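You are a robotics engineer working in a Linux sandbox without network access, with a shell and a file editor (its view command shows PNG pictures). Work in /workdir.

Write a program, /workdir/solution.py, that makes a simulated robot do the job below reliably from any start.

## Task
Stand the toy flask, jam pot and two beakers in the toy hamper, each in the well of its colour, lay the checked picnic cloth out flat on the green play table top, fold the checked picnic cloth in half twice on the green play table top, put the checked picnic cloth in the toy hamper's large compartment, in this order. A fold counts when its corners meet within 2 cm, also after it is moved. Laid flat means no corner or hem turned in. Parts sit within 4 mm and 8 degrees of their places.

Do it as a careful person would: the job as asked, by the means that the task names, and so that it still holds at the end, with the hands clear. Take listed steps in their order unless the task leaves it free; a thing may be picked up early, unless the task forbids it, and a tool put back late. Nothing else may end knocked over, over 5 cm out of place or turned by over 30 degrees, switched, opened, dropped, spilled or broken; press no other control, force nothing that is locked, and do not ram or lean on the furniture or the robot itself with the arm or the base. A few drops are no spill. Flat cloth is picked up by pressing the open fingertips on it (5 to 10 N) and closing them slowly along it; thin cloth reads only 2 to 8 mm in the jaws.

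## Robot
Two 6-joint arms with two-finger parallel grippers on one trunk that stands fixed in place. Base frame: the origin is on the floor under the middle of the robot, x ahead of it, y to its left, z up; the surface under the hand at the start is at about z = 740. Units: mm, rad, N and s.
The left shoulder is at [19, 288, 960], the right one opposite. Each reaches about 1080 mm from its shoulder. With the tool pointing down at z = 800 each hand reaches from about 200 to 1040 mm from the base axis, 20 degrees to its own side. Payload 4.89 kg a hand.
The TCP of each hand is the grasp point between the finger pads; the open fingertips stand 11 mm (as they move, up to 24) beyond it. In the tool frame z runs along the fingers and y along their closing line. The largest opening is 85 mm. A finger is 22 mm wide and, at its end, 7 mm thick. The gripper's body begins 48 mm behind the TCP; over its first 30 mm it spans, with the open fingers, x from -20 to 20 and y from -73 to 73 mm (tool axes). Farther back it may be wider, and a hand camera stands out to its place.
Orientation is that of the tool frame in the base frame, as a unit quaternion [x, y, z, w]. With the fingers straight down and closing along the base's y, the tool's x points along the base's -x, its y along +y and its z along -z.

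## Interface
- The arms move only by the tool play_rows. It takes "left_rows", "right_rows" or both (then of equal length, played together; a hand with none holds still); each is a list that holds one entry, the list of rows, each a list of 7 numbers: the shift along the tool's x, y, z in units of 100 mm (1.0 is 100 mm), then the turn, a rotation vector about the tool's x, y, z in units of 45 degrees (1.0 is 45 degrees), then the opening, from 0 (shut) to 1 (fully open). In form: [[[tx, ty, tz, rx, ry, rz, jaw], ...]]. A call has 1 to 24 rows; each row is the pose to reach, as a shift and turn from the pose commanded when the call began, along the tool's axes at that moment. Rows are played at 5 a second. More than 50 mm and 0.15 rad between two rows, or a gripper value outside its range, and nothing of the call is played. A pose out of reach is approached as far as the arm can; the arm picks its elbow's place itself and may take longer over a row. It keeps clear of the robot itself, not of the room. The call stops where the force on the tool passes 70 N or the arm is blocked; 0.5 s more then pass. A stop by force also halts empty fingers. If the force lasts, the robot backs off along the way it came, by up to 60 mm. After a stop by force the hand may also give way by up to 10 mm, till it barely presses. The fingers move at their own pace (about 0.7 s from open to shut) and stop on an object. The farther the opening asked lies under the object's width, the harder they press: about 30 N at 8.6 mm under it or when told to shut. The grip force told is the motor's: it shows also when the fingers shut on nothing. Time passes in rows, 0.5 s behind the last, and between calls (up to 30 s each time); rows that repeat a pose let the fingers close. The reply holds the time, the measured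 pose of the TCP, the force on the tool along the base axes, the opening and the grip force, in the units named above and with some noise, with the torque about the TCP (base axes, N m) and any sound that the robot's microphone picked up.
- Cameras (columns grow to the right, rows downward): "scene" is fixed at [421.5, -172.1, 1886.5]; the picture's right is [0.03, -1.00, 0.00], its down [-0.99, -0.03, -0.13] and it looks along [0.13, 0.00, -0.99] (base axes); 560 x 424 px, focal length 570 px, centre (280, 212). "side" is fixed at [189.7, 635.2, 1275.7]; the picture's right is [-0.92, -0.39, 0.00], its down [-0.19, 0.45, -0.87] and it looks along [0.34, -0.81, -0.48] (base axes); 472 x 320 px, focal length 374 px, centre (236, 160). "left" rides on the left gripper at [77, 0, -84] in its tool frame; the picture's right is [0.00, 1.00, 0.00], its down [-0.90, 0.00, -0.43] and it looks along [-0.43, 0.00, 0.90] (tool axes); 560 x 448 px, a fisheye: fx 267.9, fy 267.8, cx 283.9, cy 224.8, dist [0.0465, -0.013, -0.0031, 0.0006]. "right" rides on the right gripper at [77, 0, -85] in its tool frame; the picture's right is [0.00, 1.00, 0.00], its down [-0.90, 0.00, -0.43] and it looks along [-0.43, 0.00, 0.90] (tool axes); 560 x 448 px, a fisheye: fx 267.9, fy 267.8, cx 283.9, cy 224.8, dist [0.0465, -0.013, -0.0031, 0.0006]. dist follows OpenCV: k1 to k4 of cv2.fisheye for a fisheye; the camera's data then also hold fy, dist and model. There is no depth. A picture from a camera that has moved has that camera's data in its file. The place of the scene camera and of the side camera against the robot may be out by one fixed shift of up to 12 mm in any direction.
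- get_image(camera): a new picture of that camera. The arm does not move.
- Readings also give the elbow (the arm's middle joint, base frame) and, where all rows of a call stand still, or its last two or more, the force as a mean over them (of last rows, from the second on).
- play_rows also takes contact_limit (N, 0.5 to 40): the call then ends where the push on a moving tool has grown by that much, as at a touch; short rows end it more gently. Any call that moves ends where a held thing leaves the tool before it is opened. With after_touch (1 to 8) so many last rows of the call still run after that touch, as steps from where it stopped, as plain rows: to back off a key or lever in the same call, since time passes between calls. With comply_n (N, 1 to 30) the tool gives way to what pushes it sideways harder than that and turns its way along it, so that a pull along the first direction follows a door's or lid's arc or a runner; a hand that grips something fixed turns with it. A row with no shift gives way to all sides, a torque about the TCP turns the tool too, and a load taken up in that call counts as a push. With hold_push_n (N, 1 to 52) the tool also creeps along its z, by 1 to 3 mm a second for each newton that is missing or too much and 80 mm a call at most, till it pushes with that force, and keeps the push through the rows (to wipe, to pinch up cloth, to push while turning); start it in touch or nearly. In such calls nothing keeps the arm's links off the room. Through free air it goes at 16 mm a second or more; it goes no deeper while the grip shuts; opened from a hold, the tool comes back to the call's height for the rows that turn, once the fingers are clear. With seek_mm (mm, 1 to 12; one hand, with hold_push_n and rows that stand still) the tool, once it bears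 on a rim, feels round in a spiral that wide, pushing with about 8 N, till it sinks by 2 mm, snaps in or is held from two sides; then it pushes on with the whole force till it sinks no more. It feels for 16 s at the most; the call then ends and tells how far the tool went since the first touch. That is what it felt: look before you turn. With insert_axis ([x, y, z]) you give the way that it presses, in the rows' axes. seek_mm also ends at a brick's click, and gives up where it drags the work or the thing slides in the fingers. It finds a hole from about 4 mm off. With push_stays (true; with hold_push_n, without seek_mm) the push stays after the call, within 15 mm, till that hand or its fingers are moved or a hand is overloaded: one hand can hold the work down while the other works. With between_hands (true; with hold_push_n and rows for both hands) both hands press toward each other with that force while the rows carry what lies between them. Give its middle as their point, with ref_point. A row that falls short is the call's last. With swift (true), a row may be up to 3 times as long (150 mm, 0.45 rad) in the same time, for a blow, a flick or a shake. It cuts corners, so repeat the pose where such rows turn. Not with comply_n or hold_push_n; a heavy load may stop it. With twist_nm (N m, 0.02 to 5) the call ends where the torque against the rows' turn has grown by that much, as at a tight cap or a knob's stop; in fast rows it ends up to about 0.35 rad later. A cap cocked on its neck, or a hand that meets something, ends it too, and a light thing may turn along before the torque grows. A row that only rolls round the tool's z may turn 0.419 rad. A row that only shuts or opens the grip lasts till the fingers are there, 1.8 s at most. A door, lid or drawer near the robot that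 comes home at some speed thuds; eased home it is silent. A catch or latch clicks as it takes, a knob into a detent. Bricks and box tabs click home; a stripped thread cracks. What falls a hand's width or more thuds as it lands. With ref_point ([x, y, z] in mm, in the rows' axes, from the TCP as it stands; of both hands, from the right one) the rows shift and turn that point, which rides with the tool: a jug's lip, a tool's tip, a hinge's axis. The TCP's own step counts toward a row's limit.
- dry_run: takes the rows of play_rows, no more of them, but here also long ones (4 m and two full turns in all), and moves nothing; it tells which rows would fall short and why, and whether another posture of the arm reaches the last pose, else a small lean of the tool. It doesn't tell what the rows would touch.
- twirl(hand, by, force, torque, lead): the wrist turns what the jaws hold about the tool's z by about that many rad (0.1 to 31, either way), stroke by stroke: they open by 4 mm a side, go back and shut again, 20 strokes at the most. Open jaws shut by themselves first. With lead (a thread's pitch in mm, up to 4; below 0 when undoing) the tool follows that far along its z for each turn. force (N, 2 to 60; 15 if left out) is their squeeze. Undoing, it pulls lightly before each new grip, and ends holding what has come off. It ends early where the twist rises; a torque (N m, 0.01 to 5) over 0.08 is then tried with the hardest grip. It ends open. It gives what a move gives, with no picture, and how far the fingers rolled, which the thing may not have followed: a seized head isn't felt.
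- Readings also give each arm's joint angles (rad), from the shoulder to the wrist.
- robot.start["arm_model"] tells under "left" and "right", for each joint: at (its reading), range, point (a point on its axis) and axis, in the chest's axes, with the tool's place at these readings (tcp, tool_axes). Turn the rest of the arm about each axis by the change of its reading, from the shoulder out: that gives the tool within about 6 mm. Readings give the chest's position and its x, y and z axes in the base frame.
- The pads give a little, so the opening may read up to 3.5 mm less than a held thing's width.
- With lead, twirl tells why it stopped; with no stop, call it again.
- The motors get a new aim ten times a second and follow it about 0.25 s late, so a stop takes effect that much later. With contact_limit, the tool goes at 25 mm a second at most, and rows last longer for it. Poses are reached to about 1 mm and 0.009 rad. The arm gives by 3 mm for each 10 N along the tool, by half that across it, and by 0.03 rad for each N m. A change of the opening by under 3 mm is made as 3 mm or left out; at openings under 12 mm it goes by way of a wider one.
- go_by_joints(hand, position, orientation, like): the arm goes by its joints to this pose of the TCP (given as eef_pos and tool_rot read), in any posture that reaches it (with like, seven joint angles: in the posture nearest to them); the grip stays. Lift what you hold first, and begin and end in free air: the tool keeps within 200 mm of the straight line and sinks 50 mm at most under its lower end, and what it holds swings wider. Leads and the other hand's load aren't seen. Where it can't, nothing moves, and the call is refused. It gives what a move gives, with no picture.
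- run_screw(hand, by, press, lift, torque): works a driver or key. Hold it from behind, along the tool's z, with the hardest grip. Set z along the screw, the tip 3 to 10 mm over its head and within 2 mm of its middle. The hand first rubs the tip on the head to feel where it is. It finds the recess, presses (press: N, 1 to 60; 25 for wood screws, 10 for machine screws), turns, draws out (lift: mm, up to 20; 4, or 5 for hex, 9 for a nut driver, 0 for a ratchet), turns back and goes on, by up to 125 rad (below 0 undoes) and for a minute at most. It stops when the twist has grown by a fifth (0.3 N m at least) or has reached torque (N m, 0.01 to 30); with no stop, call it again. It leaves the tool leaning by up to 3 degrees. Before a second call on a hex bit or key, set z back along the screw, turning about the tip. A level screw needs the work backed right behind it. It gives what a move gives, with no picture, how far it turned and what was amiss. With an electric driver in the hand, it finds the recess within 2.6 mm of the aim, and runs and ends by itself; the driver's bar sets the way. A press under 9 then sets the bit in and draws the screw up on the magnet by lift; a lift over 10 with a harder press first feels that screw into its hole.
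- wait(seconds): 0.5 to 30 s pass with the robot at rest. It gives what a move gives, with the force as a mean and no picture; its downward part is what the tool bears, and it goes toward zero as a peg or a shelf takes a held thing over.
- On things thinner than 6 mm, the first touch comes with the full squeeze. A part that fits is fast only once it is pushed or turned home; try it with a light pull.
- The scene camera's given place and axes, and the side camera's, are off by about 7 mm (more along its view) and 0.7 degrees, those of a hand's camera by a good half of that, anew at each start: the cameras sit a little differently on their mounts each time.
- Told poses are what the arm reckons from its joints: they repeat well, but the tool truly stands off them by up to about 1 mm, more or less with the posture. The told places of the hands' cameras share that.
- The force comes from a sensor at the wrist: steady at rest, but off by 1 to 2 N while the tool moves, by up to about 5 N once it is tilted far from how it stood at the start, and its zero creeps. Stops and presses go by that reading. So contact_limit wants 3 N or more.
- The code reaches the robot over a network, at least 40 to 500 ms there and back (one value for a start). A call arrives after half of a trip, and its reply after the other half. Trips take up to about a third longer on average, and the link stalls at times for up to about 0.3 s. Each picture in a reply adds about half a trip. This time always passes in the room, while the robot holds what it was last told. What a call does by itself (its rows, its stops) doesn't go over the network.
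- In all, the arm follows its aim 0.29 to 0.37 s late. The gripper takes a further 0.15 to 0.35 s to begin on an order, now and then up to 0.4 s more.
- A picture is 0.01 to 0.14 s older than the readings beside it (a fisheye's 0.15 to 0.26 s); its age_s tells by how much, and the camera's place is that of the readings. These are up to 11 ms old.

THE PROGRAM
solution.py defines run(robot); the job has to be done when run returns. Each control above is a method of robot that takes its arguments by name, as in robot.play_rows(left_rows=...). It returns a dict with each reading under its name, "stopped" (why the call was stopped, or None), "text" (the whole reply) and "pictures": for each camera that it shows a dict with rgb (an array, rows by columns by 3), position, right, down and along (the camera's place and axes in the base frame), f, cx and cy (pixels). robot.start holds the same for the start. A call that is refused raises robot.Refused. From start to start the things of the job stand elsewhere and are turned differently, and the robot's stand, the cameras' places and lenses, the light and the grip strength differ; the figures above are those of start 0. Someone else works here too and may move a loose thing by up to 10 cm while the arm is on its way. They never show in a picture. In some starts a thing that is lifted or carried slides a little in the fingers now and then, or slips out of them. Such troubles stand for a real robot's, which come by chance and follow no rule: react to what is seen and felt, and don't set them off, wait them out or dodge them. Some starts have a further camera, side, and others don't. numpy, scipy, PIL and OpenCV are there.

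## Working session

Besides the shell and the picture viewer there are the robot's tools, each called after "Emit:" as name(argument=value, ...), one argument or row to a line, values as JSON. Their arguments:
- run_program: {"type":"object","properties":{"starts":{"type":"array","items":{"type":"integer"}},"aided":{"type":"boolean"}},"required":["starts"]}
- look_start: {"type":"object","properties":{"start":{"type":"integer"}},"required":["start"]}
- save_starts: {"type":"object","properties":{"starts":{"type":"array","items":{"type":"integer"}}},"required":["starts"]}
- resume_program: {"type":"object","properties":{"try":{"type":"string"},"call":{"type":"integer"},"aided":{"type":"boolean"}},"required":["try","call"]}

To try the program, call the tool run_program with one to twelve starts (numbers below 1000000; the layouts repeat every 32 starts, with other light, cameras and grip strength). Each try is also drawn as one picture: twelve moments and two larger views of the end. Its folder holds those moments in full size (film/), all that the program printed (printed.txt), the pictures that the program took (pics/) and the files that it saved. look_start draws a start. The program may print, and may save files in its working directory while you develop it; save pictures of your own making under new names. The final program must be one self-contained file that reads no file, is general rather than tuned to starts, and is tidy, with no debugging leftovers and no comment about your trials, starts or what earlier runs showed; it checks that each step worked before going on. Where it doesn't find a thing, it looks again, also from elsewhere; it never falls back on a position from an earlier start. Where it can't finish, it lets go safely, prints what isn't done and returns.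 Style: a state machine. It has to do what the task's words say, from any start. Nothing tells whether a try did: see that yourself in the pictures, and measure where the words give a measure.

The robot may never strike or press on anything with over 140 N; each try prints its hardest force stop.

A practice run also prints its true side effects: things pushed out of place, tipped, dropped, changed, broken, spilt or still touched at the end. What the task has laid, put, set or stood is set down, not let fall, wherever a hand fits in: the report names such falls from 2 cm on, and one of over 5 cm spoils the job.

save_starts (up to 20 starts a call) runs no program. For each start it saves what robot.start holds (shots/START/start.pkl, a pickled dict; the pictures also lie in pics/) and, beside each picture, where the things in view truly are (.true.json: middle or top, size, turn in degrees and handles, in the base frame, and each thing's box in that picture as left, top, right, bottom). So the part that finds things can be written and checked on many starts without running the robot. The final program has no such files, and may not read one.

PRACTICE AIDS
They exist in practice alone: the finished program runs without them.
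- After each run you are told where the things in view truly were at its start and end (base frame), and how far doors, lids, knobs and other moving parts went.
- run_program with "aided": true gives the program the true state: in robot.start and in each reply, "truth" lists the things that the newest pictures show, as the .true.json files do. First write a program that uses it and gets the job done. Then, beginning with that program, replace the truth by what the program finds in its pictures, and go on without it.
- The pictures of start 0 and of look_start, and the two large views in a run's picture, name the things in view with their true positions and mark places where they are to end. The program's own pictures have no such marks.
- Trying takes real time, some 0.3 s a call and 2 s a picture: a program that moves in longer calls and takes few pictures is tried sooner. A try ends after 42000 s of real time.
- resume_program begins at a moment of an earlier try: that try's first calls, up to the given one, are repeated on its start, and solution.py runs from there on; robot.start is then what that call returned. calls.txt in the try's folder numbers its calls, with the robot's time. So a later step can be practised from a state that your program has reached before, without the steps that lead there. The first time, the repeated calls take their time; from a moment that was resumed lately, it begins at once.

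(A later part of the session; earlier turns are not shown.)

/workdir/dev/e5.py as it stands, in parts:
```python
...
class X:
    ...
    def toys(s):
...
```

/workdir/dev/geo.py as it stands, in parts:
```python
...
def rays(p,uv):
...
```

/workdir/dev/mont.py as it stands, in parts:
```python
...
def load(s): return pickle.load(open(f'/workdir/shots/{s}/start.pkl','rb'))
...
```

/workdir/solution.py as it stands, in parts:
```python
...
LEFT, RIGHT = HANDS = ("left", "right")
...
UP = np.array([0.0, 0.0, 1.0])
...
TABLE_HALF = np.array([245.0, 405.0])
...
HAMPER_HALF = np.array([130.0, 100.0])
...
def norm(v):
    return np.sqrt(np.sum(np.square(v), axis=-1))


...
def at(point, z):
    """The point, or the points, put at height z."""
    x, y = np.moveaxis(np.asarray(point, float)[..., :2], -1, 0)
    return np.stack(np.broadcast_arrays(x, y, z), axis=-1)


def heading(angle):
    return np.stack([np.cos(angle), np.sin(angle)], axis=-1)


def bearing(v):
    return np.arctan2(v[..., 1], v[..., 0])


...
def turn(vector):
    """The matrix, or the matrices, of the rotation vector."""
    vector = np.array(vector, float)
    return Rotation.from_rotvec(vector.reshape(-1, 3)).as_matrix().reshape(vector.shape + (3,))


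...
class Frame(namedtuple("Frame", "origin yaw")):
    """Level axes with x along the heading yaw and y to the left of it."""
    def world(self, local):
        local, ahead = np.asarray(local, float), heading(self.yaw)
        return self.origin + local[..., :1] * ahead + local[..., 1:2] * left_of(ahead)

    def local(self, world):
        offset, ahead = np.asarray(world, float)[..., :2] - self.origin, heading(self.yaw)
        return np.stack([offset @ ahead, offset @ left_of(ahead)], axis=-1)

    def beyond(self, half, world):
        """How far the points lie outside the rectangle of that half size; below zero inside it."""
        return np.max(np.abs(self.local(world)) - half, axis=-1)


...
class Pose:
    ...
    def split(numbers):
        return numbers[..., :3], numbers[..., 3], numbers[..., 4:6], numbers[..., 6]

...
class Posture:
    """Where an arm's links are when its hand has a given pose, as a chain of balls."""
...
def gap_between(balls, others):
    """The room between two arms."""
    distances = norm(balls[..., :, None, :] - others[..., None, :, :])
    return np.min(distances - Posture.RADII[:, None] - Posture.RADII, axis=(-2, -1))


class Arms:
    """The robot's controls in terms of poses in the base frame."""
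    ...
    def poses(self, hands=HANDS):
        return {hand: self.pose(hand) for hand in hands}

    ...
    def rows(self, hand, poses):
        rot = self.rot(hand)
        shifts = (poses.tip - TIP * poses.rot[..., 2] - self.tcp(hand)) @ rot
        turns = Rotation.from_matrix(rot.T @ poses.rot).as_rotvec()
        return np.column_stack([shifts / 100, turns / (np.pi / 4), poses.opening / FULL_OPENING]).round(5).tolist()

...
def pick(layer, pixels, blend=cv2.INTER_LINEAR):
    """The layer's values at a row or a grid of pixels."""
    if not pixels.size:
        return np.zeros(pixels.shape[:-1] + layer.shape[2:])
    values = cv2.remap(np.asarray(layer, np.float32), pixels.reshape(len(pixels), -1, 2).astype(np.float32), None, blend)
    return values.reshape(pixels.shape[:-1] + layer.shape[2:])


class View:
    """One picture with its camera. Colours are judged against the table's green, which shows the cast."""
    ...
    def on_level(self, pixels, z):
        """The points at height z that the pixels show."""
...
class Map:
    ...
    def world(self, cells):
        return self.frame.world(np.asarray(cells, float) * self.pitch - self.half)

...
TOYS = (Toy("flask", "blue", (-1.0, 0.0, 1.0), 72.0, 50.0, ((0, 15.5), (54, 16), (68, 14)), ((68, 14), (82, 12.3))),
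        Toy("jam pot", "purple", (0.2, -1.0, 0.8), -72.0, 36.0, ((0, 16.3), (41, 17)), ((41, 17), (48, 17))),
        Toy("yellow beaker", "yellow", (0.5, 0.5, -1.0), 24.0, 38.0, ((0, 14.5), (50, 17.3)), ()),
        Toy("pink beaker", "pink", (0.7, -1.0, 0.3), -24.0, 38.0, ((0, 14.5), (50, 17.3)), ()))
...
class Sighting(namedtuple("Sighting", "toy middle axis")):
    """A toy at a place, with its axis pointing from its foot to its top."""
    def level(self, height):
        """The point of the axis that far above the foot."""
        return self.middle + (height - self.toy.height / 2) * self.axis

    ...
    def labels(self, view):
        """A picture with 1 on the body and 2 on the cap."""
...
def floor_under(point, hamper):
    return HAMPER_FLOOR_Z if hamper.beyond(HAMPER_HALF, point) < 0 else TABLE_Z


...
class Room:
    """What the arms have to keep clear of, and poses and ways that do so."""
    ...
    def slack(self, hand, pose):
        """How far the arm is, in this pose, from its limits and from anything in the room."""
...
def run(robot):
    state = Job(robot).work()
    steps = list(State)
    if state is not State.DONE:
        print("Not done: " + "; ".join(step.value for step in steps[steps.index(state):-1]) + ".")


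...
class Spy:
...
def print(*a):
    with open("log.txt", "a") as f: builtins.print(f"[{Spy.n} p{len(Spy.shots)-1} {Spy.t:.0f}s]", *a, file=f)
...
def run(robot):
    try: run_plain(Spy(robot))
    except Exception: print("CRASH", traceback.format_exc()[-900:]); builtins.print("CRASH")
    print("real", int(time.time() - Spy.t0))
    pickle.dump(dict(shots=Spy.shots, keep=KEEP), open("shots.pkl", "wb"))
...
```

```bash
        print("CHOSE", [(TID(k.point), int(np.degrees(k.angle)), round(k.sureness, 1)) for k in corners], "d %d" % norm(corners[0].point - corners[-1].point), "merit %.1f cost %.1f swing %.1f lead %d" % (best[0], plan.cost, plan.swing, np.degrees(plan.goal.yaw)), "out", [int(np.degrees(wrap(g.outward + plan.swing - plan.goal.yaw))) for g in plan.grips.values()], "of", [(TID(k.point), round(k.sureness, 1)) for k in cloth.corners if k.sureness > .2 or TID(k.point) != "-"])  #DBG
        self.tried += [corner.point for corner in corners]
        self.lead = plan.goal.yaw - plan.swing
        self.pinch(plan.grips)
        self.carry(plan.carry, 38)
        self.tried, self.lead = [], plan.goal.yaw
        if len(corners) == 1:
            self.shares = []
            self.lay(plan)
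        else:
            self.stretch_and_lay(plan, corners)
        return State.LAY_FLAT

    @staticmethod
    def is_flat(cloth):
        return cloth.unevenness < 9 and np.all(np.abs(cloth.sides - CLOTH_SIDE) < 11)

    def choices(self, cloth, stuck):
        """Corners to take, singly or in pairs, each with how much it promises."""
        def sureness(corner):
            return corner.sureness - 0.3 * sum(norm(corner.point - point) < 15 for point in self.tried)

        for corner in cloth.corners:
            yield 0.8 * sureness(corner) + norm(corner.point - cloth.centre) / 1000, (corner,)
        for pair in () if stuck else combinations(cloth.corners, 2):
            other, surer = sorted(pair, key=sureness)
            span = norm(surer.point - other.point) / CLOTH_SIDE
            if 0.5 < span < 1.07 and sureness(other) > 0.4:
                yield 1.2 + sureness(surer) * sureness(other) * (1 + ramp(span, 0.6, 0.95)), (surer, other)
            elif 0.8 < span < 1.22 and sureness(surer) > 0.5:
                yield 1.5 * sureness(surer) + 0.5 * sureness(other) + 0.3 - abs(span - 1), (surer, other)

    def spreading_plans(self, cloth, corners):
        room, origin = self.room, np.mean([corner.point for corner in corners], axis=0)
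        if len(corners) == 1:
            start, hold = Frame(origin, bearing(-corners[0].sides.sum(axis=0))), CORNER_HOLD
        else:
            line = corners[0].point - corners[1].point
            start = Frame(origin, bearing(left_of(line) * (1 if left_of(line) @ (origin - cloth.centre) > 0 else -1)))
            span = max(norm(line), CLOTH_SIDE)
            hold = hem_hold(span, span - norm(line), start.local(corners[0].point)[1])
        for order in permutations(corners):
            sites = {hand: corner_sites(cloth, corner, room.hamper, start.yaw) for hand, corner in zip((RIGHT, LEFT), order)}
            plan = room.plan_on_table(room.grips(sites, self.PINCH_OPENING), start, hold)
            if plan:
                yield plan

    def stretch_and_lay(self, plan, corners):
        """Draws the hands apart till the held edge is taut, which tells its length, and lays the cloth."""
        arms, room, poses = self.arms, self.room, self.arms.poses()
        line = poses[LEFT].tip - poses[RIGHT].tip
        for span, left_part in product(CLOTH_SIDE * np.array([1.16, 1.05, 0.95]), (0.5, 0.2, 0.8)):
            wider = unit(line) * max(span - norm(line), 0)
            apart = {hand: room.reaching(hand, poses[hand].shifted(wider * part))
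                     for hand, part in zip(HANDS, (left_part, left_part - 1))}
            if room.is_clear(poses, [apart]):
                break
        else:
            raise Trouble("there is no room to stretch the cloth")
        arms.move({hand: pose.shifted(-SIDE[hand] * 8 * unit(line)) for hand, pose in poses.items()})
        taut = arms.move(apart, step=4, contact_limit=3.5)
        poses = arms.poses()
        line, middle = poses[LEFT].tip - poses[RIGHT].tip, (poses[LEFT].tip + poses[RIGHT].tip) / 2
        print("stretched", taut, int(norm(line)), int(span), [arms.width(hand) for hand in HANDS]); SNAP(self, "taut")  #DBG
        if len(self.holding()) < 2 or not taut and norm(line) > 1.1 * CLOTH_SIDE:
            self.put_cloth_down()
            return
        arms.move({hand: pose.shifted(-SIDE[hand] * 4 * unit(line)) for hand, pose in poses.items()})
        grips = {hand: Grip(arms.pose(hand), grip.outward + plan.swing, 0.0) for hand, grip in plan.grips.items()}
        start = Frame(middle[:2] + 27 * heading(plan.goal.yaw), plan.goal.yaw)
        surer_side = left_of(heading(plan.goal.yaw - plan.swing)) @ (corners[0].point - corners[1].point)
        hold = hem_hold(norm(line) + 20, 0.0, surer_side)._replace(lead=plan.goal.yaw - room.table.yaw)
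        plan = room.plan_on_table([grips], start, hold)
        if plan is None:
            raise Trouble("there is no room to lay the cloth")
        self.carry(plan.carry, 30)
        self.lay(plan)

    # ------------------------------------------------------------------------------------ folding and packing

    def fold_once(self):
        cloth = self.see_cloth()
        if not self.is_flat(cloth):
            return State.LAY_FLAT
        self.fold(cloth, (0, 1), 48.0)
        return State.FOLD_TWICE

    def fold_twice(self):
        cloth = self.see_cloth(360)
        long = int(cloth.sides.argmax()) % 2
        if not self.is_folded(cloth, np.roll([1.0, 0.5, 1.0, 0.5], long)):
            return State.LAY_FLAT
        self.fold(cloth, (long,), 54.0)
        return State.PACK

    @staticmethod
    def is_folded(cloth, parts):
        """Layers that lie askew on each other make the outline larger than that part of the cloth's sides."""
        excess = cloth.sides / parts - CLOTH_SIDE
        return cloth.unevenness < 14 and excess.max() < 24 and excess.min() > -28

    def fold(self, cloth, sides, opening):
        """Lifts the cloth by the middles of two facing sides, so that its halves hang together, and lays it."""
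        room, plans = self.room, []
        middles = (cloth.box + np.roll(cloth.box, -1, axis=0)) / 2
        for side, flip, way in product(sides, (0, 2), (1, -1)):
            left, right = middles[side - flip], middles[side + flip - 2]
            start = Frame((left + right) / 2, bearing(way * left_of(left - right)))
            sites = {hand: [Site(at(point - SIDE[hand] * 13 * unit(left - right), TABLE_Z + 6), start.yaw, 0.0)]
                     for hand, point in zip(HANDS, (left, right))}
            plans.append(room.plan_on_table(room.grips(sites, opening), start, fold_hold(norm(left - right))))
        plan = self.cheapest(plans)
        self.pinch(plan.grips)
        self.carry(plan.carry, 22)
        SNAP(self, "hung")  #DBG
        self.arms.move(*plan.lay, step=18)
        self.lift(HANDS, 35, 30.0)

    def cheapest(self, plans):
        plan = min(filter(None, plans), key=lambda plan: plan.cost, default=None)
        if plan is None:
            raise Trouble("the cloth is out of the hands' reach")
        print("plan cost %.1f swing %.1f lead %d" % (plan.cost, plan.swing, np.degrees(plan.goal.yaw)), plan.goal.origin, "yaws", [round(float(g.pose.yaw), 1) for g in plan.grips.values()], "end leans", [round(float(norm(p.lean)), 1) for p in plan.lay[-1].values()])  #DBG
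        self.cloth_place, self.lead = plan.goal.world((-CLOTH_SIDE / 4, 0)), plan.goal.yaw
        return plan

    def pack(self):
        """Lifts the folded cloth by a ridge next to its last fold and lays it in the large compartment."""
        room, lead = self.room, self.lead
        self.see_hamper()
        cloth = self.see_cloth(300)
        if not self.is_folded(cloth, 0.5):
            return State.LAY_FLAT
        ends = cloth.box[np.argsort(cloth.box @ heading(lead))[2:]]
        across = left_of(ends[0] - ends[1])
        start = Frame(ends.mean(axis=0), bearing(across * np.sign(across @ heading(lead))))
        places = [(0.3 * abs(swing), Frame(room.hamper.world(COMPARTMENT - 60 * heading(swing)), room.hamper.yaw + np.pi + swing))
                  for swing in np.pi / 2 * np.arange(-1, 3)]
        plans = []
        for left, right in permutations(ends):
            sites = {hand: [Site(at(point - SIDE[hand] * 12 * unit(left - right) - 31 * heading(start.yaw), TABLE_Z + 10),
                                 start.yaw, 0.0)] for hand, point in zip(HANDS, (left, right))}
            plans.append(room.plan(room.grips(sites, 50.0), start, places, PACK_SLOPE))
        plan = self.cheapest(plans)
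        self.lead = lead
        self.pinch(plan.grips, 9)
        self.carry(plan.carry, 22)
        SNAP(self, "hung")  #DBG
        self.arms.move(*plan.lay, step=18)
        SNAP(self, "laid")  #DBG
        self.smooth_out(dict.fromkeys(HANDS, plan.goal.yaw), 0)
        return State.CHECK

    def see_hamper(self):
        for _ in range(3):
            view = self.look_at(at(self.room.hamper.origin, HAMPER_FLOOR_Z), 300)
            if not self.follow_hamper(view):
                break
        return view

    def check(self):
        room, view = self.room, self.see_hamper()
        room.stood = [toy for toy in TOYS if self.is_in_well(toy, view)]
        cloth = Cloth(view, room.table, room.hamper, HAMPER_FLOOR_Z + 6)
        print("END", TS(), *(("share %.2f" % cloth.share, cloth.sides.round(), "unev %.1f" % cloth.unevenness) if cloth.seen else ()))  #DBG
        return State.DONE


def run(robot):
    state = Job(robot).work()
    steps = list(State)
    if state is not State.DONE:
        print("Not done: " + "; ".join(step.value for step in steps[steps.index(state):-1]) + ".")
E
python3 - <<'E'
s=open('/workdir/dev/hook.py').read()
s=s.replace('run_plain = run','''def TID(p):
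    c = TC()
    if c is None: return "?"
    d = norm(c[:, :2] - p); return int(d.argmin()) if d.min() < 20 else "-"
def SNAP(job, tag):
    if Spy.truth:
        job.arms.look("side" if "side" in job.arms.robot.start.get("pictures", {}) else "scene"); print(" ", tag, TS())
run_plain = run''').replace(', read={k: v for k, v in rep.items() if k.startswith(("left_", "right_"))}','').replace('[-700:]','[-900:]')
open('/workdir/dev/hook.py','w').write(s)
E
cat > b.sh <<'E'
cd /workdir/dev; cat p1_base.py p2_vision.py p3_toys.py p4_cloth.py p5_plan.py p6_job.py $1 hook.py > ../solution.py; python3 -m py_compile ../solution.py
E
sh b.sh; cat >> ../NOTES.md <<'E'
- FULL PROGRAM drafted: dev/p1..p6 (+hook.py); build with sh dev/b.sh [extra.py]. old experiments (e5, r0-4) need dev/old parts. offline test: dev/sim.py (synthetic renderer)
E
```

```text
(no output)
```

```bash
cd /workdir/dev && cat > sim.py <<'E'
# crude offline world: perfect motion, flat rendering, canned cloth behaviour. python3 sim.py [-v] starts...
import os,json,sys,time
exec(open('/workdir/solution.py').read())
os.chdir('/tmp')
COL=dict(blue=(40,90,200),purple=(130,80,190),yellow=(220,185,40),pink=(225,110,165))
class Fake:
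    class Refused(Exception): pass
    def __init__(s,n):
        s.start=pickle.load(open(f'/workdir/shots/{n}/start.pkl','rb')); s.st={k:v for k,v in s.start.items() if k!='pictures'}; s.st.update(text='',stopped=None)
        T=list({str(t.get('centre',t.get('top'))):t for c in('left','right','scene') for t in json.load(open(f'/workdir/shots/{n}/pics/000_{c}.true.json'))['things']}.values()); g=lambda nm:[t for t in T if t['name']==nm]
        s.table=Frame(np.array(g('green play table top')[0]['top'][:2]),0.); s.h=Frame(s.table.origin-[75,-268],0.); s.rng=np.random.default_rng(n)
        s.toys=[Sighting(toy,np.array(t['centre']),UP) for toy,t in zip(TOYS,g('toy flask')+g('toy jam pot')+g('toy beaker'))]; s.held=None
        if LIE: k=n%4; s.toys[k]=Sighting(TOYS[k],at(s.toys[k].middle,756.5),at(heading(s.rng.uniform(0,6.3)),0))
        c=np.array(g('checked picnic cloth')[0]['centre'][:2]); s.cf=Frame(c,s.rng.uniform(0,6.3)); s.poly=np.array([(80,80),(20,80),(-50,50),(-75,0),(-60,-55),(0,-75),(55,-50),(80,20.)]); s.stage='heap'
        s.yaw={h:0. for h in HANDS}; s.hold={}; s.trail=[]; s.room=Room(s.table,s.h); s.worst=[99,99]; s.log=[]
        p=s.start['pictures']['right']; s.p=p; ax=np.column_stack([p[k] for k in('right','down','along')]); R0=s.R(RIGHT); s.M=R0.T@ax; s.m=R0.T@(np.array(p['position'])-s.st['right_eef_pos'])
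        v=View(p,np.zeros(6)); v.axes=np.diag([1,1,-1.]); v.position=np.zeros(3); s.rays=v.on_level(np.moveaxis(np.mgrid[:448,:560][::-1],0,-1),-1)*[1,1,-1]
    def R(s,h): return Rotation.from_quat(s.st[h+'_tool_rot']).as_matrix()
    def tip(s,h): return np.array(s.st[h+'_eef_pos'])+24*s.R(h)[:,2]
    def play_rows(s,**kw):
        H=[h for h in HANDS if h+'_rows' in kw]; rows={h:np.array(kw[h+'_rows'][0]) for h in H}; p0={h:(np.array(s.st[h+'_eef_pos']),s.R(h)) for h in H}; stop=None; N=len(rows[H[0]]); assert 1<=N<=24
        for h in H:
            r=np.vstack([np.zeros(7),rows[h]]); rs=Rotation.from_rotvec(r[:,3:6]*np.pi/4)
            if norm(np.diff(r[:,:3],axis=0)).max()>.5 or (rs[:-1].inv()*rs[1:]).magnitude().max()>.15 or r[:,6].min()<0 or r[:,6].max()>1: raise s.Refused('step')
        s.st['time_s']+=.9+4*('hold_push_n' in kw)
        for i in range(N):
            for h in H:
                old=s.R(h); op=s.tip(h); R=p0[h][1]@turn(rows[h][i,3:6]*np.pi/4); s.st[h+'_eef_pos']=p0[h][0]+p0[h][1]@rows[h][i,:3]*100; s.st[h+'_tool_rot']=Rotation.from_matrix(R).as_quat()
                s.yaw[h]-=Rotation.from_matrix(old.T@R).as_rotvec()[2]; s.st[h+'_joint angles']=[s.yaw[h],0]; w=rows[h][i,6]*85; tip=s.tip(h); dt=max(.2,norm(tip-op)/25*('contact_limit' in kw))
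                if h==RIGHT:
                    if s.held is None and 20<w<31:
                        for k,t in enumerate(s.toys):
                            if norm(t.level(t.toy.grip_at)-tip)<18: s.held=(k,(t.middle-tip)@R,t.axis@R)
                    if s.held:
                        k,m,a=s.held; t=s.toys[k]=s.toys[k]._replace(middle=tip+R@m,axis=R@a)
                        if w>36: s.held=None
                        else: w=2*t.toy.radius-.3
                        if 'contact_limit' in kw and t.level(0)[2]<floor_under(t.middle,s.h)+2: stop='as was asked'
                if w==0 and 'hold_push_n' in kw and h not in s.hold: s.hold[h]=1; s.trail=[]
                if w>10 and h in s.hold:
                    if all(k in H for k in s.hold): s.drop(); s.hold={}
                    else: del s.hold[h]
                s.st[h+'_width']=2. if h in s.hold else w
            s.st['time_s']+=dt
            if s.hold: s.trail.append(np.mean([s.tip(h) for h in s.hold],0))
            if len(s.hold)==2 and 'contact_limit' in kw and norm(s.tip(LEFT)-s.tip(RIGHT))>(290 if s.stage=='kite' else 266): stop='as was asked'
            A=Arms.__new__(Arms); A.readings=s.st; A.asked={h:s.st[h+'_width'] for h in HANDS}; P=A.poses(); s.yaw={h:float(P[h].yaw) for h in HANDS}
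            if i%2 or i==N-1:
                w=[min(s.room.slack(h,P[h]) for h in H),gap_between(*(Posture(h,P[h]).balls for h in HANDS))]
                if min(w)<-3 and min(w)<min(s.worst): print('TIGHT',np.round(w),P[LEFT].numbers,P[RIGHT].numbers)
                s.worst=np.minimum(s.worst,w)
            if stop: break
        return dict(s.st,stopped=stop)
    def drop(s):
        m=s.trail[-1]; far=[p for p in s.trail if norm((p-m)[:2])>70]
        if not far: return
        lead=bearing(m-far[-1]); L=290
        if len(s.hold)==1: s.stage,o,P='kite',50,[(0,0),(-300,85),(-400,0),(-290,-95)]
        elif s.stage=='kite':
            a=.41; sg=s.rng.choice([1,-1]); s.stage,o='as',48; f=Frame(np.array([0,158.]),-a); P=f.world([(0,0),(-L,0),(-L,-L),(-L*np.tan(a),-L)]); f=Frame(np.array([0,158.]),a); P=np.array([(0,0),(-L,0),(-L,-L),(-L*np.tan(a),-L)])
            s.cf=Frame(Frame(m[:2]+o*heading(lead),lead).world((0,158*sg)),lead+a*sg); s.poly=P*[1,sg]; s.log.append(s.stage); return
        elif s.stage in('as','heap'): s.stage,o,P='flat',48,[(0,L/2),(-L,L/2),(-L,-L/2),(0,-L/2)]
        elif s.stage=='flat': s.stage,o,P='half',12,[(0,L/2),(-L/2,L/2),(-L/2,-L/2),(0,-L/2)]
        else: s.stage,o,P=dict(half='quarter').get(s.stage,'packed'),12+32*(s.stage!='half'),[(0,L/4),(-L/2,L/4),(-L/2,-L/4),(0,-L/4)]
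        s.cf=Frame(m[:2]+o*heading(lead),lead+s.rng.normal()*.06); s.poly=np.array(P,float); s.log.append(s.stage)
    def get_image(s,camera):
        assert camera==RIGHT
        R=s.R(RIGHT); ax=R@s.M; pos=np.array(s.st['right_eef_pos'])+R@s.m; d=s.rays@ax.T; hit=lambda z:(pos+d*((z-pos[2])/np.minimum(d[...,2:],-1e-3)))[...,:2]
        im=np.full((448,560,3),150,np.uint8); g=hit(741); im[s.table.beyond(TABLE_HALF,g)<0]=(120,148,128)
        l=s.cf.local(g); mk=cv2.fillPoly(np.zeros((1000,1000),np.uint8),[np.round(s.poly+500).astype(np.int32)],1); c=pick(mk,np.clip(l+500,-5,1005))>.5
        cl=np.array([(200,200,200),(190,120,120),(170,45,45)])[((l//10)%2).sum(-1).astype(int)]
        if s.stage!='packed': im[c]=cl[c]
        im[(s.h.beyond(HAMPER_HALF,hit(770))<0)|(s.h.beyond(HAMPER_HALF,g)<0)]=(185,170,135)
        if s.stage=='packed': im[c]=cl[c]
        w=hit(758)
        for t in TOYS: im[np.abs(norm(w-s.h.world(t.well))-18.5)<1.3]=COL[t.colour]
        pic=dict(s.p,rgb=im,position=pos,right=ax[:,0],down=ax[:,1],along=ax[:,2]); v=View(pic,np.zeros(6))
        for t in sorted(s.toys,key=lambda t:-norm(t.middle-pos)):
            lb=t.labels(v); im[lb==1]=COL[t.toy.colour]; im[lb==2]=205
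        return dict(pictures={camera:pic},text='')
V='-v' in sys.argv; LIE='-l' in sys.argv
for n in [int(a) for a in sys.argv[1:] if a[0]!='-']:
    open('log.txt','w'); f=Fake(n); t0=time.time(); Spy.n=0; run(f); L=open('log.txt').read().split('\n')
    if V: builtins.print('\n'.join(l[:230] for l in L if '==' not in l))
    import re
    builtins.print(n,f.h.origin.astype(int),' '.join(f.log),'%ds'%f.st['time_s'],'cpu%d'%(time.time()-t0),np.round(f.worst),'costs',' '.join(m[1]+'@'+m[2] for l in L for m in [re.search(r'cost (\S+) swing \S+ lead (\S+)',l)] if m),[l[-110:] for l in L if 'While' in l or 'Error' in l or 'TIGHT' in l][:2],flush=True)
E
timeout 500 python3 sim.py -v 0
```

```text
[1 p-1 4s]   ! ['']
[3 p0 9s]   ! ['']
[5 p1 11s]   ! ['']
[6 p2 11s] cal 12 [ 0.  -0.1 -0.1] [-0.  0. -0.] [600.  83.] 0.02 rms 0.03
[7 p2 14s]   ! ['']
[9 p3 16s]   ! ['']
[11 p4 19s]   ! ['']
[12 p5 19s] take flask lean 0.0 [-0.  0.  0.] 1.0
[13 p5 21s]   ! ['']
[15 p6 24s]   ! ['']
[16 p7 24s] hamper [-0.5 -0.5] False [[0.0, -0.1], [-0.0, 0.0], [-0.0, -0.0]]
[16 p7 24s] slid [ 0.6 -0.  -0.9] 0.0
[17 p7 26s]   ! ['']
[18 p7 28s]   ! ['']
[18 p7 28s] set flask [ 0.  -0.  -1.3]
[19 p7 30s]   ! ['']
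[20 p8 30s] in well flask 0.7 0.95
[21 p8 32s]   ! ['']
[23 p9 35s]   ! ['']
[24 p10 35s] take jam pot lean 0.0 [0. 0. 0.] 0.99
[25 p10 37s]   ! ['']
[27 p11 39s]   ! ['']
[28 p12 39s] hamper [-0.5 -5. ] False [[-0.1, 0.0], [-0.2, 0.0], [-0.0, 0.0]]
[28 p12 39s] slid [ 0.7 -0.  -1.1] 0.0
[29 p12 41s]   ! ['']
[30 p12 43s]   ! ['']
[30 p12 43s] set jam pot [ 0.   0.  -1.3]
[31 p12 45s]   ! ['']
[32 p13 45s] in well jam pot 0.5 0.97
[33 p13 48s]   ! ['']
[35 p14 50s]   ! ['']
[36 p15 50s] take yellow beaker lean 0.0 [0. 0. 0.] 1.0
[37 p15 52s]   ! ['']
[39 p16 55s]   ! ['']
[40 p17 55s] hamper [-0.5  1. ] False [[-0.0, -0.0], [-0.0, -0.0]]
[40 p17 55s] slid [ 1.   0.1 -1.9] 1.0
[41 p17 57s]   ! ['']
[42 p17 59s]   ! ['']
[42 p17 59s] set yellow beaker [ 0.   0.  -1.3]
[43 p17 61s]   ! ['']
[44 p18 61s] in well yellow beaker 0.8 0.94
[45 p18 63s]   ! ['']
[47 p19 66s]   ! ['']
[48 p20 66s] take pink beaker lean 0.0 [-0.  -0.1  0. ] 1.0
[49 p20 68s]   ! ['']
[51 p21 70s]   ! ['']
[52 p22 70s] hamper [-0.5 -0.5] False [[-0.0, 0.0]]
[52 p22 70s] slid [ 0.9  0.1 -1.7] 1.0
[53 p22 72s]   ! ['']
[54 p22 74s]   ! ['']
[54 p22 74s] set pink beaker [ 0.   0.  -1.3]
[55 p22 76s]   ! ['']
[56 p23 76s] in well pink beaker 0.9 0.93
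[57 p23 79s]   ! ['']
[58 p24 79s] SEE  share 0.22 True [160. 158. 116. 123.] unev 15.1
[58 p24 79s] CHOSE [('?', 89, 1.0)] d 0 merit 0.7 cost 0.7 swing -2.2 lead 150 out [45] of [('?', 1.0), ('?', 0.0), ('?', 0.0), ('?', 0.0), ('?', 0.0), ('?', 0.0)]
[59 p24 83s]   ! ['']
[60 p24 90s]   ! ['']
[60 p24 90s] pinched [('r', 2.0, 5.0, 0.0, 0.1)]
[61 p24 96s]   ! ['']
[62 p24 98s]   ! ['']
[63 p24 104s]   ! ['']
[64 p24 105s]   ! ['']
[65 p24 112s]   ! ['']
[66 p24 114s]   ! ['']
[67 p24 118s]   ! ['']
[68 p25 118s] SEE  share 0.44 True [382. 172. 382. 172.] unev 138.9
[68 p25 118s] CHOSE [('?', 30, 0.8), ('?', 125, 0.0)] d 311 merit 1.2 cost 0.8 swing -0.8 lead -180 out [2, -73] of [('?', 0.8), ('?', 0.8), ('?', 0.0), ('?', 0.0)]
[69 p25 122s]   ! ['']
[70 p25 129s]   ! ['']
[70 p25 129s] pinched [('r', 2.0, 5.0, 0.0, 0.2), ('l', 2.0, 5.0, 0.0, 0.2)]
[71 p25 135s]   ! ['']
[72 p25 136s]   ! ['']
[73 p25 138s]   ! ['']
[73 p25 138s] stretched True 297 336 [2.0, 2.0]
[74 p25 139s]   ! ['']
[75 p25 141s]   ! ['']
[76 p25 146s]   ! ['']
[77 p25 147s]   ! ['']
[78 p25 154s]   ! ['']
[79 p25 156s]   ! ['']
[80 p25 161s]   ! ['']
[81 p26 161s] SEE  share 0.80 False [293. 293. 293. 293.] unev 115.6
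[82 p26 163s]   ! ['']
[83 p27 163s] SEE  share 0.80 True [294. 293. 294. 293.] unev 114.8
[83 p27 163s] CHOSE [('?', 88, 1.0), ('?', 89, 1.0)] d 292 merit 3.0 cost 0.8 swing 1.2 lead 90 out [0, 0] of [('?', 0.8), ('?', 1.0), ('?', 1.0), ('?', 0.3)]
[84 p27 168s]   ! ['']
[85 p27 175s]   ! ['']
[85 p27 175s] pinched [('r', 2.0, 5.0, 0.0, 0.0), ('l', 2.0, 5.0, 0.0, 0.0)]
[86 p27 181s]   ! ['']
[87 p27 182s]   ! ['']
[88 p27 183s]   ! ['']
[89 p27 184s]   ! ['']
[89 p27 184s] stretched True 267 304 [2.0, 2.0]
[90 p27 186s]   ! ['']
[91 p27 188s]   ! ['']
[92 p27 192s]   ! ['']
[93 p27 194s]   ! ['']
[94 p27 201s]   ! ['']
[95 p27 202s]   ! ['']
[96 p27 207s]   ! ['']
[97 p28 207s] SEE  share 1.02 True [291. 291. 293. 292.] unev 2.0
[97 p28 207s] plan cost 0.3 swing -0.0 lead -180 [ 550. -213.] yaws [-1.6, 1.6] end leans [0.0, 0.0]
[98 p28 211s]   ! ['']
[99 p29 211s] moved? 0 0
[100 p29 219s]   ! ['']
[100 p29 219s] pinched [('l', 2.0, 6.0, 0.0, 0.0), ('r', 2.0, 6.0, 0.0, 0.0)]
[101 p29 223s]   ! ['']
[102 p29 227s]   ! ['']
[103 p29 229s]   ! ['']
[104 p29 233s]   ! ['']
[105 p30 233s] SEE  share 0.51 True [147. 291. 147. 290.] unev 2.2
[105 p30 233s] plan cost 1.0 swing -1.5 lead -180 [ 550. -141.] yaws [-0.0, -0.0] end leans [0.0, 0.4]
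[106 p30 238s]   ! ['']
[107 p31 238s] moved? 0 0
[108 p31 246s]   ! ['']
[108 p31 246s] pinched [('l', 2.0, 6.0, 0.0, 0.3), ('r', 2.0, 10.3, 0.4, 0.3)]
[109 p31 252s]   ! ['']
[110 p31 253s]   ! ['']
[111 p31 258s]   ! ['']
[112 p31 260s]   ! ['']
[113 p31 264s]   ! ['']
[114 p32 264s] hamper [-0.5 -0.5] False []
[115 p32 267s]   ! ['']
[116 p33 267s] SEE  share 0.26 True [145. 146. 145. 146.] unev 2.2
[116 p33 267s] plan cost 0.0 swing -0.0 lead 180 [571.  83.] yaws [-1.5, 1.6] end leans [0.0, 0.0]
[117 p33 271s]   ! ['']
[118 p34 271s] moved? 0 0
[119 p34 279s]   ! ['']
[119 p34 279s] pinched [('l', 2.0, 10.0, 0.0, 0.0), ('r', 2.0, 10.0, 0.0, 0.0)]
[120 p34 284s]   ! ['']
[121 p34 286s]   ! ['']
[122 p34 289s]   ! ['']
[123 p34 296s]   ! ['']
[124 p34 298s]   ! ['']
[125 p34 302s]   ! ['']
[126 p35 302s] hamper [-0.5 -0.5] False []
[126 p35 302s] in well flask 0.5 0.96
[126 p35 302s] in well jam pot 0.7 0.97
[126 p35 302s] in well yellow beaker 0.5 0.92
[126 p35 302s] in well pink beaker 0.5 0.93
[126 p35 302s] END  share 0.24 [140. 140. 139. 141.] unev 1.5
[127 p35 306s]   ! ['']
[127 p35 306s] real 34

0 [600  83] kite as flat half quarter packed 305s cpu34 [ 0. 17.] costs 0.7@150 0.8@-180 0.8@90 0.3@-180 1.0@-180 0.0@180 []
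```

```bash
cd /workdir && ls -la . dev runs && wc -l dev/*.py && cat dev/b.sh
```

```text
.:
total 120
drwxr-xr-x  8 agent agent  4096 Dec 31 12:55 .
drwxr-xr-x 22 root  root   4096 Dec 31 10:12 ..
drwxr-xr-x  2 agent agent  4096 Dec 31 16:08 __pycache__
drwxr-xr-x  3 agent agent  4096 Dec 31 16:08 dev
drwxr-xr-x  2 agent agent  4096 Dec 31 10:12 pics
drwxr-xr-x 45 agent agent  4096 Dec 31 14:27 runs
drwxr-xr-x 42 agent agent  4096 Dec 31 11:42 shots
-rw-r--r--  1 agent agent 82066 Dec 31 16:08 solution.py
drwxr-xr-x  3 agent agent  4096 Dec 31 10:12 start0

dev:
total 11604
drwxr-xr-x 3 agent agent    4096 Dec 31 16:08 .
drwxr-xr-x 8 agent agent    4096 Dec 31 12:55 ..
-rw-r--r-- 1 agent agent     653 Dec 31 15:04 a1.py
-rw-r--r-- 1 agent agent     697 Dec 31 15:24 a2.py
-rw-r--r-- 1 agent agent     874 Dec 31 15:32 a3.py
-rw-r--r-- 1 agent agent    1975 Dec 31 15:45 a4.py
-rw-r--r-- 1 agent agent    1141 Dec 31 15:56 a5.py
-rw-r--r-- 1 agent agent    1493 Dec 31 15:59 a6.py
-rw-r--r-- 1 agent agent     405 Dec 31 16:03 a7.py
-rw-r--r-- 1 agent agent     155 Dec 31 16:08 b.sh
-rw-r--r-- 1 agent agent 3045225 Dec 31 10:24 cl.png
-rw-r--r-- 1 agent agent    1135 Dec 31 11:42 col.py
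-rw-r--r-- 1 agent agent     637 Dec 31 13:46 crop.py
-rw-r--r-- 1 agent agent    1099 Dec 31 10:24 e1.py
-rw-r--r-- 1 agent agent    1211 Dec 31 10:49 e2.py
-rw-r--r-- 1 agent agent    3818 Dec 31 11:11 e3.py
-rw-r--r-- 1 agent agent    4017 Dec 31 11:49 e4.py
-rw-r--r-- 1 agent agent   15587 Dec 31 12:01 e5.py
-rw-r--r-- 1 agent agent    1329 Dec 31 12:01 fake.py
-rw-r--r-- 1 agent agent     911 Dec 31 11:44 fit1.py
-rw-r--r-- 1 agent agent    1110 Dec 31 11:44 fit2.py
-rw-r--r-- 1 agent agent    1661 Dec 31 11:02 geo.py
-rw-r--r-- 1 agent agent    2135 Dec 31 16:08 hook.py
-rw-r--r-- 1 agent agent     537 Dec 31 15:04 ld.py
-rw-r--r-- 1 agent agent    2656 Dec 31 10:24 lib0.py
-rw-r--r-- 1 agent agent    4147 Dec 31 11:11 lib1.py
-rw-r--r-- 1 agent agent  650395 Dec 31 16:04 m.png
-rw-r--r-- 1 agent agent 1612722 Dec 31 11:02 m2.png
-rw-r--r-- 1 agent agent    1112 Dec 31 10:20 mont.py
-rw-r--r-- 1 agent agent     906 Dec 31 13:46 mp.py
drwxr-xr-x 2 agent agent    4096 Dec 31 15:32 old
-rw-r--r-- 1 agent agent   12449 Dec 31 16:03 p1_base.py
-rw-r--r-- 1 agent agent    6302 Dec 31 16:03 p2_vision.py
-rw-r--r-- 1 agent agent    9794 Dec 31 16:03 p3_toys.py
-rw-r--r-- 1 agent agent    6394 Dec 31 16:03 p4_cloth.py
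-rw-r--r-- 1 agent agent   14775 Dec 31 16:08 p5_plan.py
-rw-r--r-- 1 agent agent   30217 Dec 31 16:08 p6_job.py
-rw-r--r-- 1 agent agent    2644 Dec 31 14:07 r0.py
-rw-r--r-- 1 agent agent    1353 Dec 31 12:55 r1.py
-rw-r--r-- 1 agent agent    2006 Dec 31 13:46 r2.py
-rw-r--r-- 1 agent agent    1216 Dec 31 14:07 r3.py
-rw-r--r-- 1 agent agent     886 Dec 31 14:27 r4.py
-rw-r--r-- 1 agent agent 3079848 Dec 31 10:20 sc0.png
-rw-r--r-- 1 agent agent 3211871 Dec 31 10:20 sc1.png
-rw-r--r-- 1 agent agent    7415 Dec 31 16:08 sim.py
-rw-r--r-- 1 agent agent     910 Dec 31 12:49 sum.py
-rw-r--r-- 1 agent agent    1138 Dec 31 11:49 t1.py
-rw-r--r-- 1 agent agent    1140 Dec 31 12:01 t2.py
-rw-r--r-- 1 agent agent    1837 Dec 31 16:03 vc.py
-rw-r--r-- 1 agent agent    1126 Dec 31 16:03 vs.py

runs:
total 180
drwxr-xr-x 45 agent agent 4096 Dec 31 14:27 .
drwxr-xr-x  8 agent agent 4096 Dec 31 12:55 ..
drwxr-xr-x  4 agent agent 4096 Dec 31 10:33 002_start0
drwxr-xr-x  4 agent agent 4096 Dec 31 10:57 003_start0
drwxr-xr-x  4 agent agent 4096 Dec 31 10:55 003_start10
drwxr-xr-x  4 agent agent 4096 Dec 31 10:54 003_start13
drwxr-xr-x  4 agent agent 4096 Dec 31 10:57 003_start18
drwxr-xr-x  4 agent agent 4096 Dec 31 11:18 004_start0
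drwxr-xr-x  4 agent agent 4096 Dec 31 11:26 004_start10
drwxr-xr-x  4 agent agent 4096 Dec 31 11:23 004_start13
drwxr-xr-x  4 agent agent 4096 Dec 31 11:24 004_start16
drwxr-xr-x  4 agent agent 4096 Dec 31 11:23 004_start18
drwxr-xr-x  4 agent agent 4096 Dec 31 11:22 004_start19
drwxr-xr-x  4 agent agent 4096 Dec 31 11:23 004_start2
drwxr-xr-x  4 agent agent 4096 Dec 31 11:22 004_start8
drwxr-xr-x  4 agent agent 4096 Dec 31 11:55 006_start0
drwxr-xr-x  4 agent agent 4096 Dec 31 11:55 006_start1
drwxr-xr-x  4 agent agent 4096 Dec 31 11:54 006_start14
drwxr-xr-x  4 agent agent 4096 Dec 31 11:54 006_start15
drwxr-xr-x  4 agent agent 4096 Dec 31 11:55 006_start22
drwxr-xr-x  4 agent agent 4096 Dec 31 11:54 006_start29
drwxr-xr-x  4 agent agent 4096 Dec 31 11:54 006_start3
drwxr-xr-x  4 agent agent 4096 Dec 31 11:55 006_start4
drwxr-xr-x  4 agent agent 4096 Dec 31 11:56 006_start5
drwxr-xr-x  4 agent agent 4096 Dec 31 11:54 006_start6
drwxr-xr-x  4 agent agent 4096 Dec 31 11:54 006_start7
drwxr-xr-x  4 agent agent 4096 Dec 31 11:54 006_start9
drwxr-xr-x  4 agent agent 4096 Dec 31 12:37 007_start0
drwxr-xr-x  4 agent agent 4096 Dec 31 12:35 007_start1
drwxr-xr-x  4 agent agent 4096 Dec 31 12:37 007_start10
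drwxr-xr-x  4 agent agent 4096 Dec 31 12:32 007_start13
drwxr-xr-x  4 agent agent 4096 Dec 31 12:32 007_start16
drwxr-xr-x  4 agent agent 4096 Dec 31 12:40 007_start18
drwxr-xr-x  4 agent agent 4096 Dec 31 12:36 007_start2
drwxr-xr-x  4 agent agent 4096 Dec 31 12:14 007_start22
drwxr-xr-x  4 agent agent 4096 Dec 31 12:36 007_start3
drwxr-xr-x  4 agent agent 4096 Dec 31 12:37 007_start5
drwxr-xr-x  4 agent agent 4096 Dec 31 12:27 007_start8
drwxr-xr-x  4 agent agent 4096 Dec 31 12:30 007_start9
drwxr-xr-x  4 agent agent 4096 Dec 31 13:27 008_start0
drwxr-xr-x  4 agent agent 4096 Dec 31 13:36 009_start0
drwxr-xr-x  4 agent agent 4096 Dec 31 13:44 010_start0
drwxr-xr-x  4 agent agent 4096 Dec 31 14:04 011_start0
drwxr-xr-x  4 agent agent 4096 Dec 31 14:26 012_start0
drwxr-xr-x  4 agent agent 4096 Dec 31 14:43 013_start0
    11 dev/a1.py
    11 dev/a2.py
    17 dev/a3.py
    35 dev/a4.py
    12 dev/a5.py
    18 dev/a6.py
     6 dev/a7.py
    20 dev/col.py
    11 dev/crop.py
    22 dev/e1.py
    24 dev/e2.py
    56 dev/e3.py
    52 dev/e4.py
   188 dev/e5.py
    20 dev/fake.py
    17 dev/fit1.py
    19 dev/fit2.py
    33 dev/geo.py
    44 dev/hook.py
     9 dev/ld.py
    48 dev/lib0.py
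    75 dev/lib1.py
    19 dev/mont.py
    18 dev/mp.py
   291 dev/p1_base.py
   121 dev/p2_vision.py
   176 dev/p3_toys.py
   117 dev/p4_cloth.py
   239 dev/p5_plan.py
   559 dev/p6_job.py
    29 dev/r0.py
    16 dev/r1.py
    22 dev/r2.py
    13 dev/r3.py
    11 dev/r4.py
    86 dev/sim.py
    15 dev/sum.py
    18 dev/t1.py
    14 dev/t2.py
    26 dev/vc.py
    18 dev/vs.py
  2556 total
cd /workdir/dev; cat p1_base.py p2_vision.py p3_toys.py p4_cloth.py p5_plan.py p6_job.py $1 hook.py > ../solution.py; python3 -m py_compile ../solution.py
```

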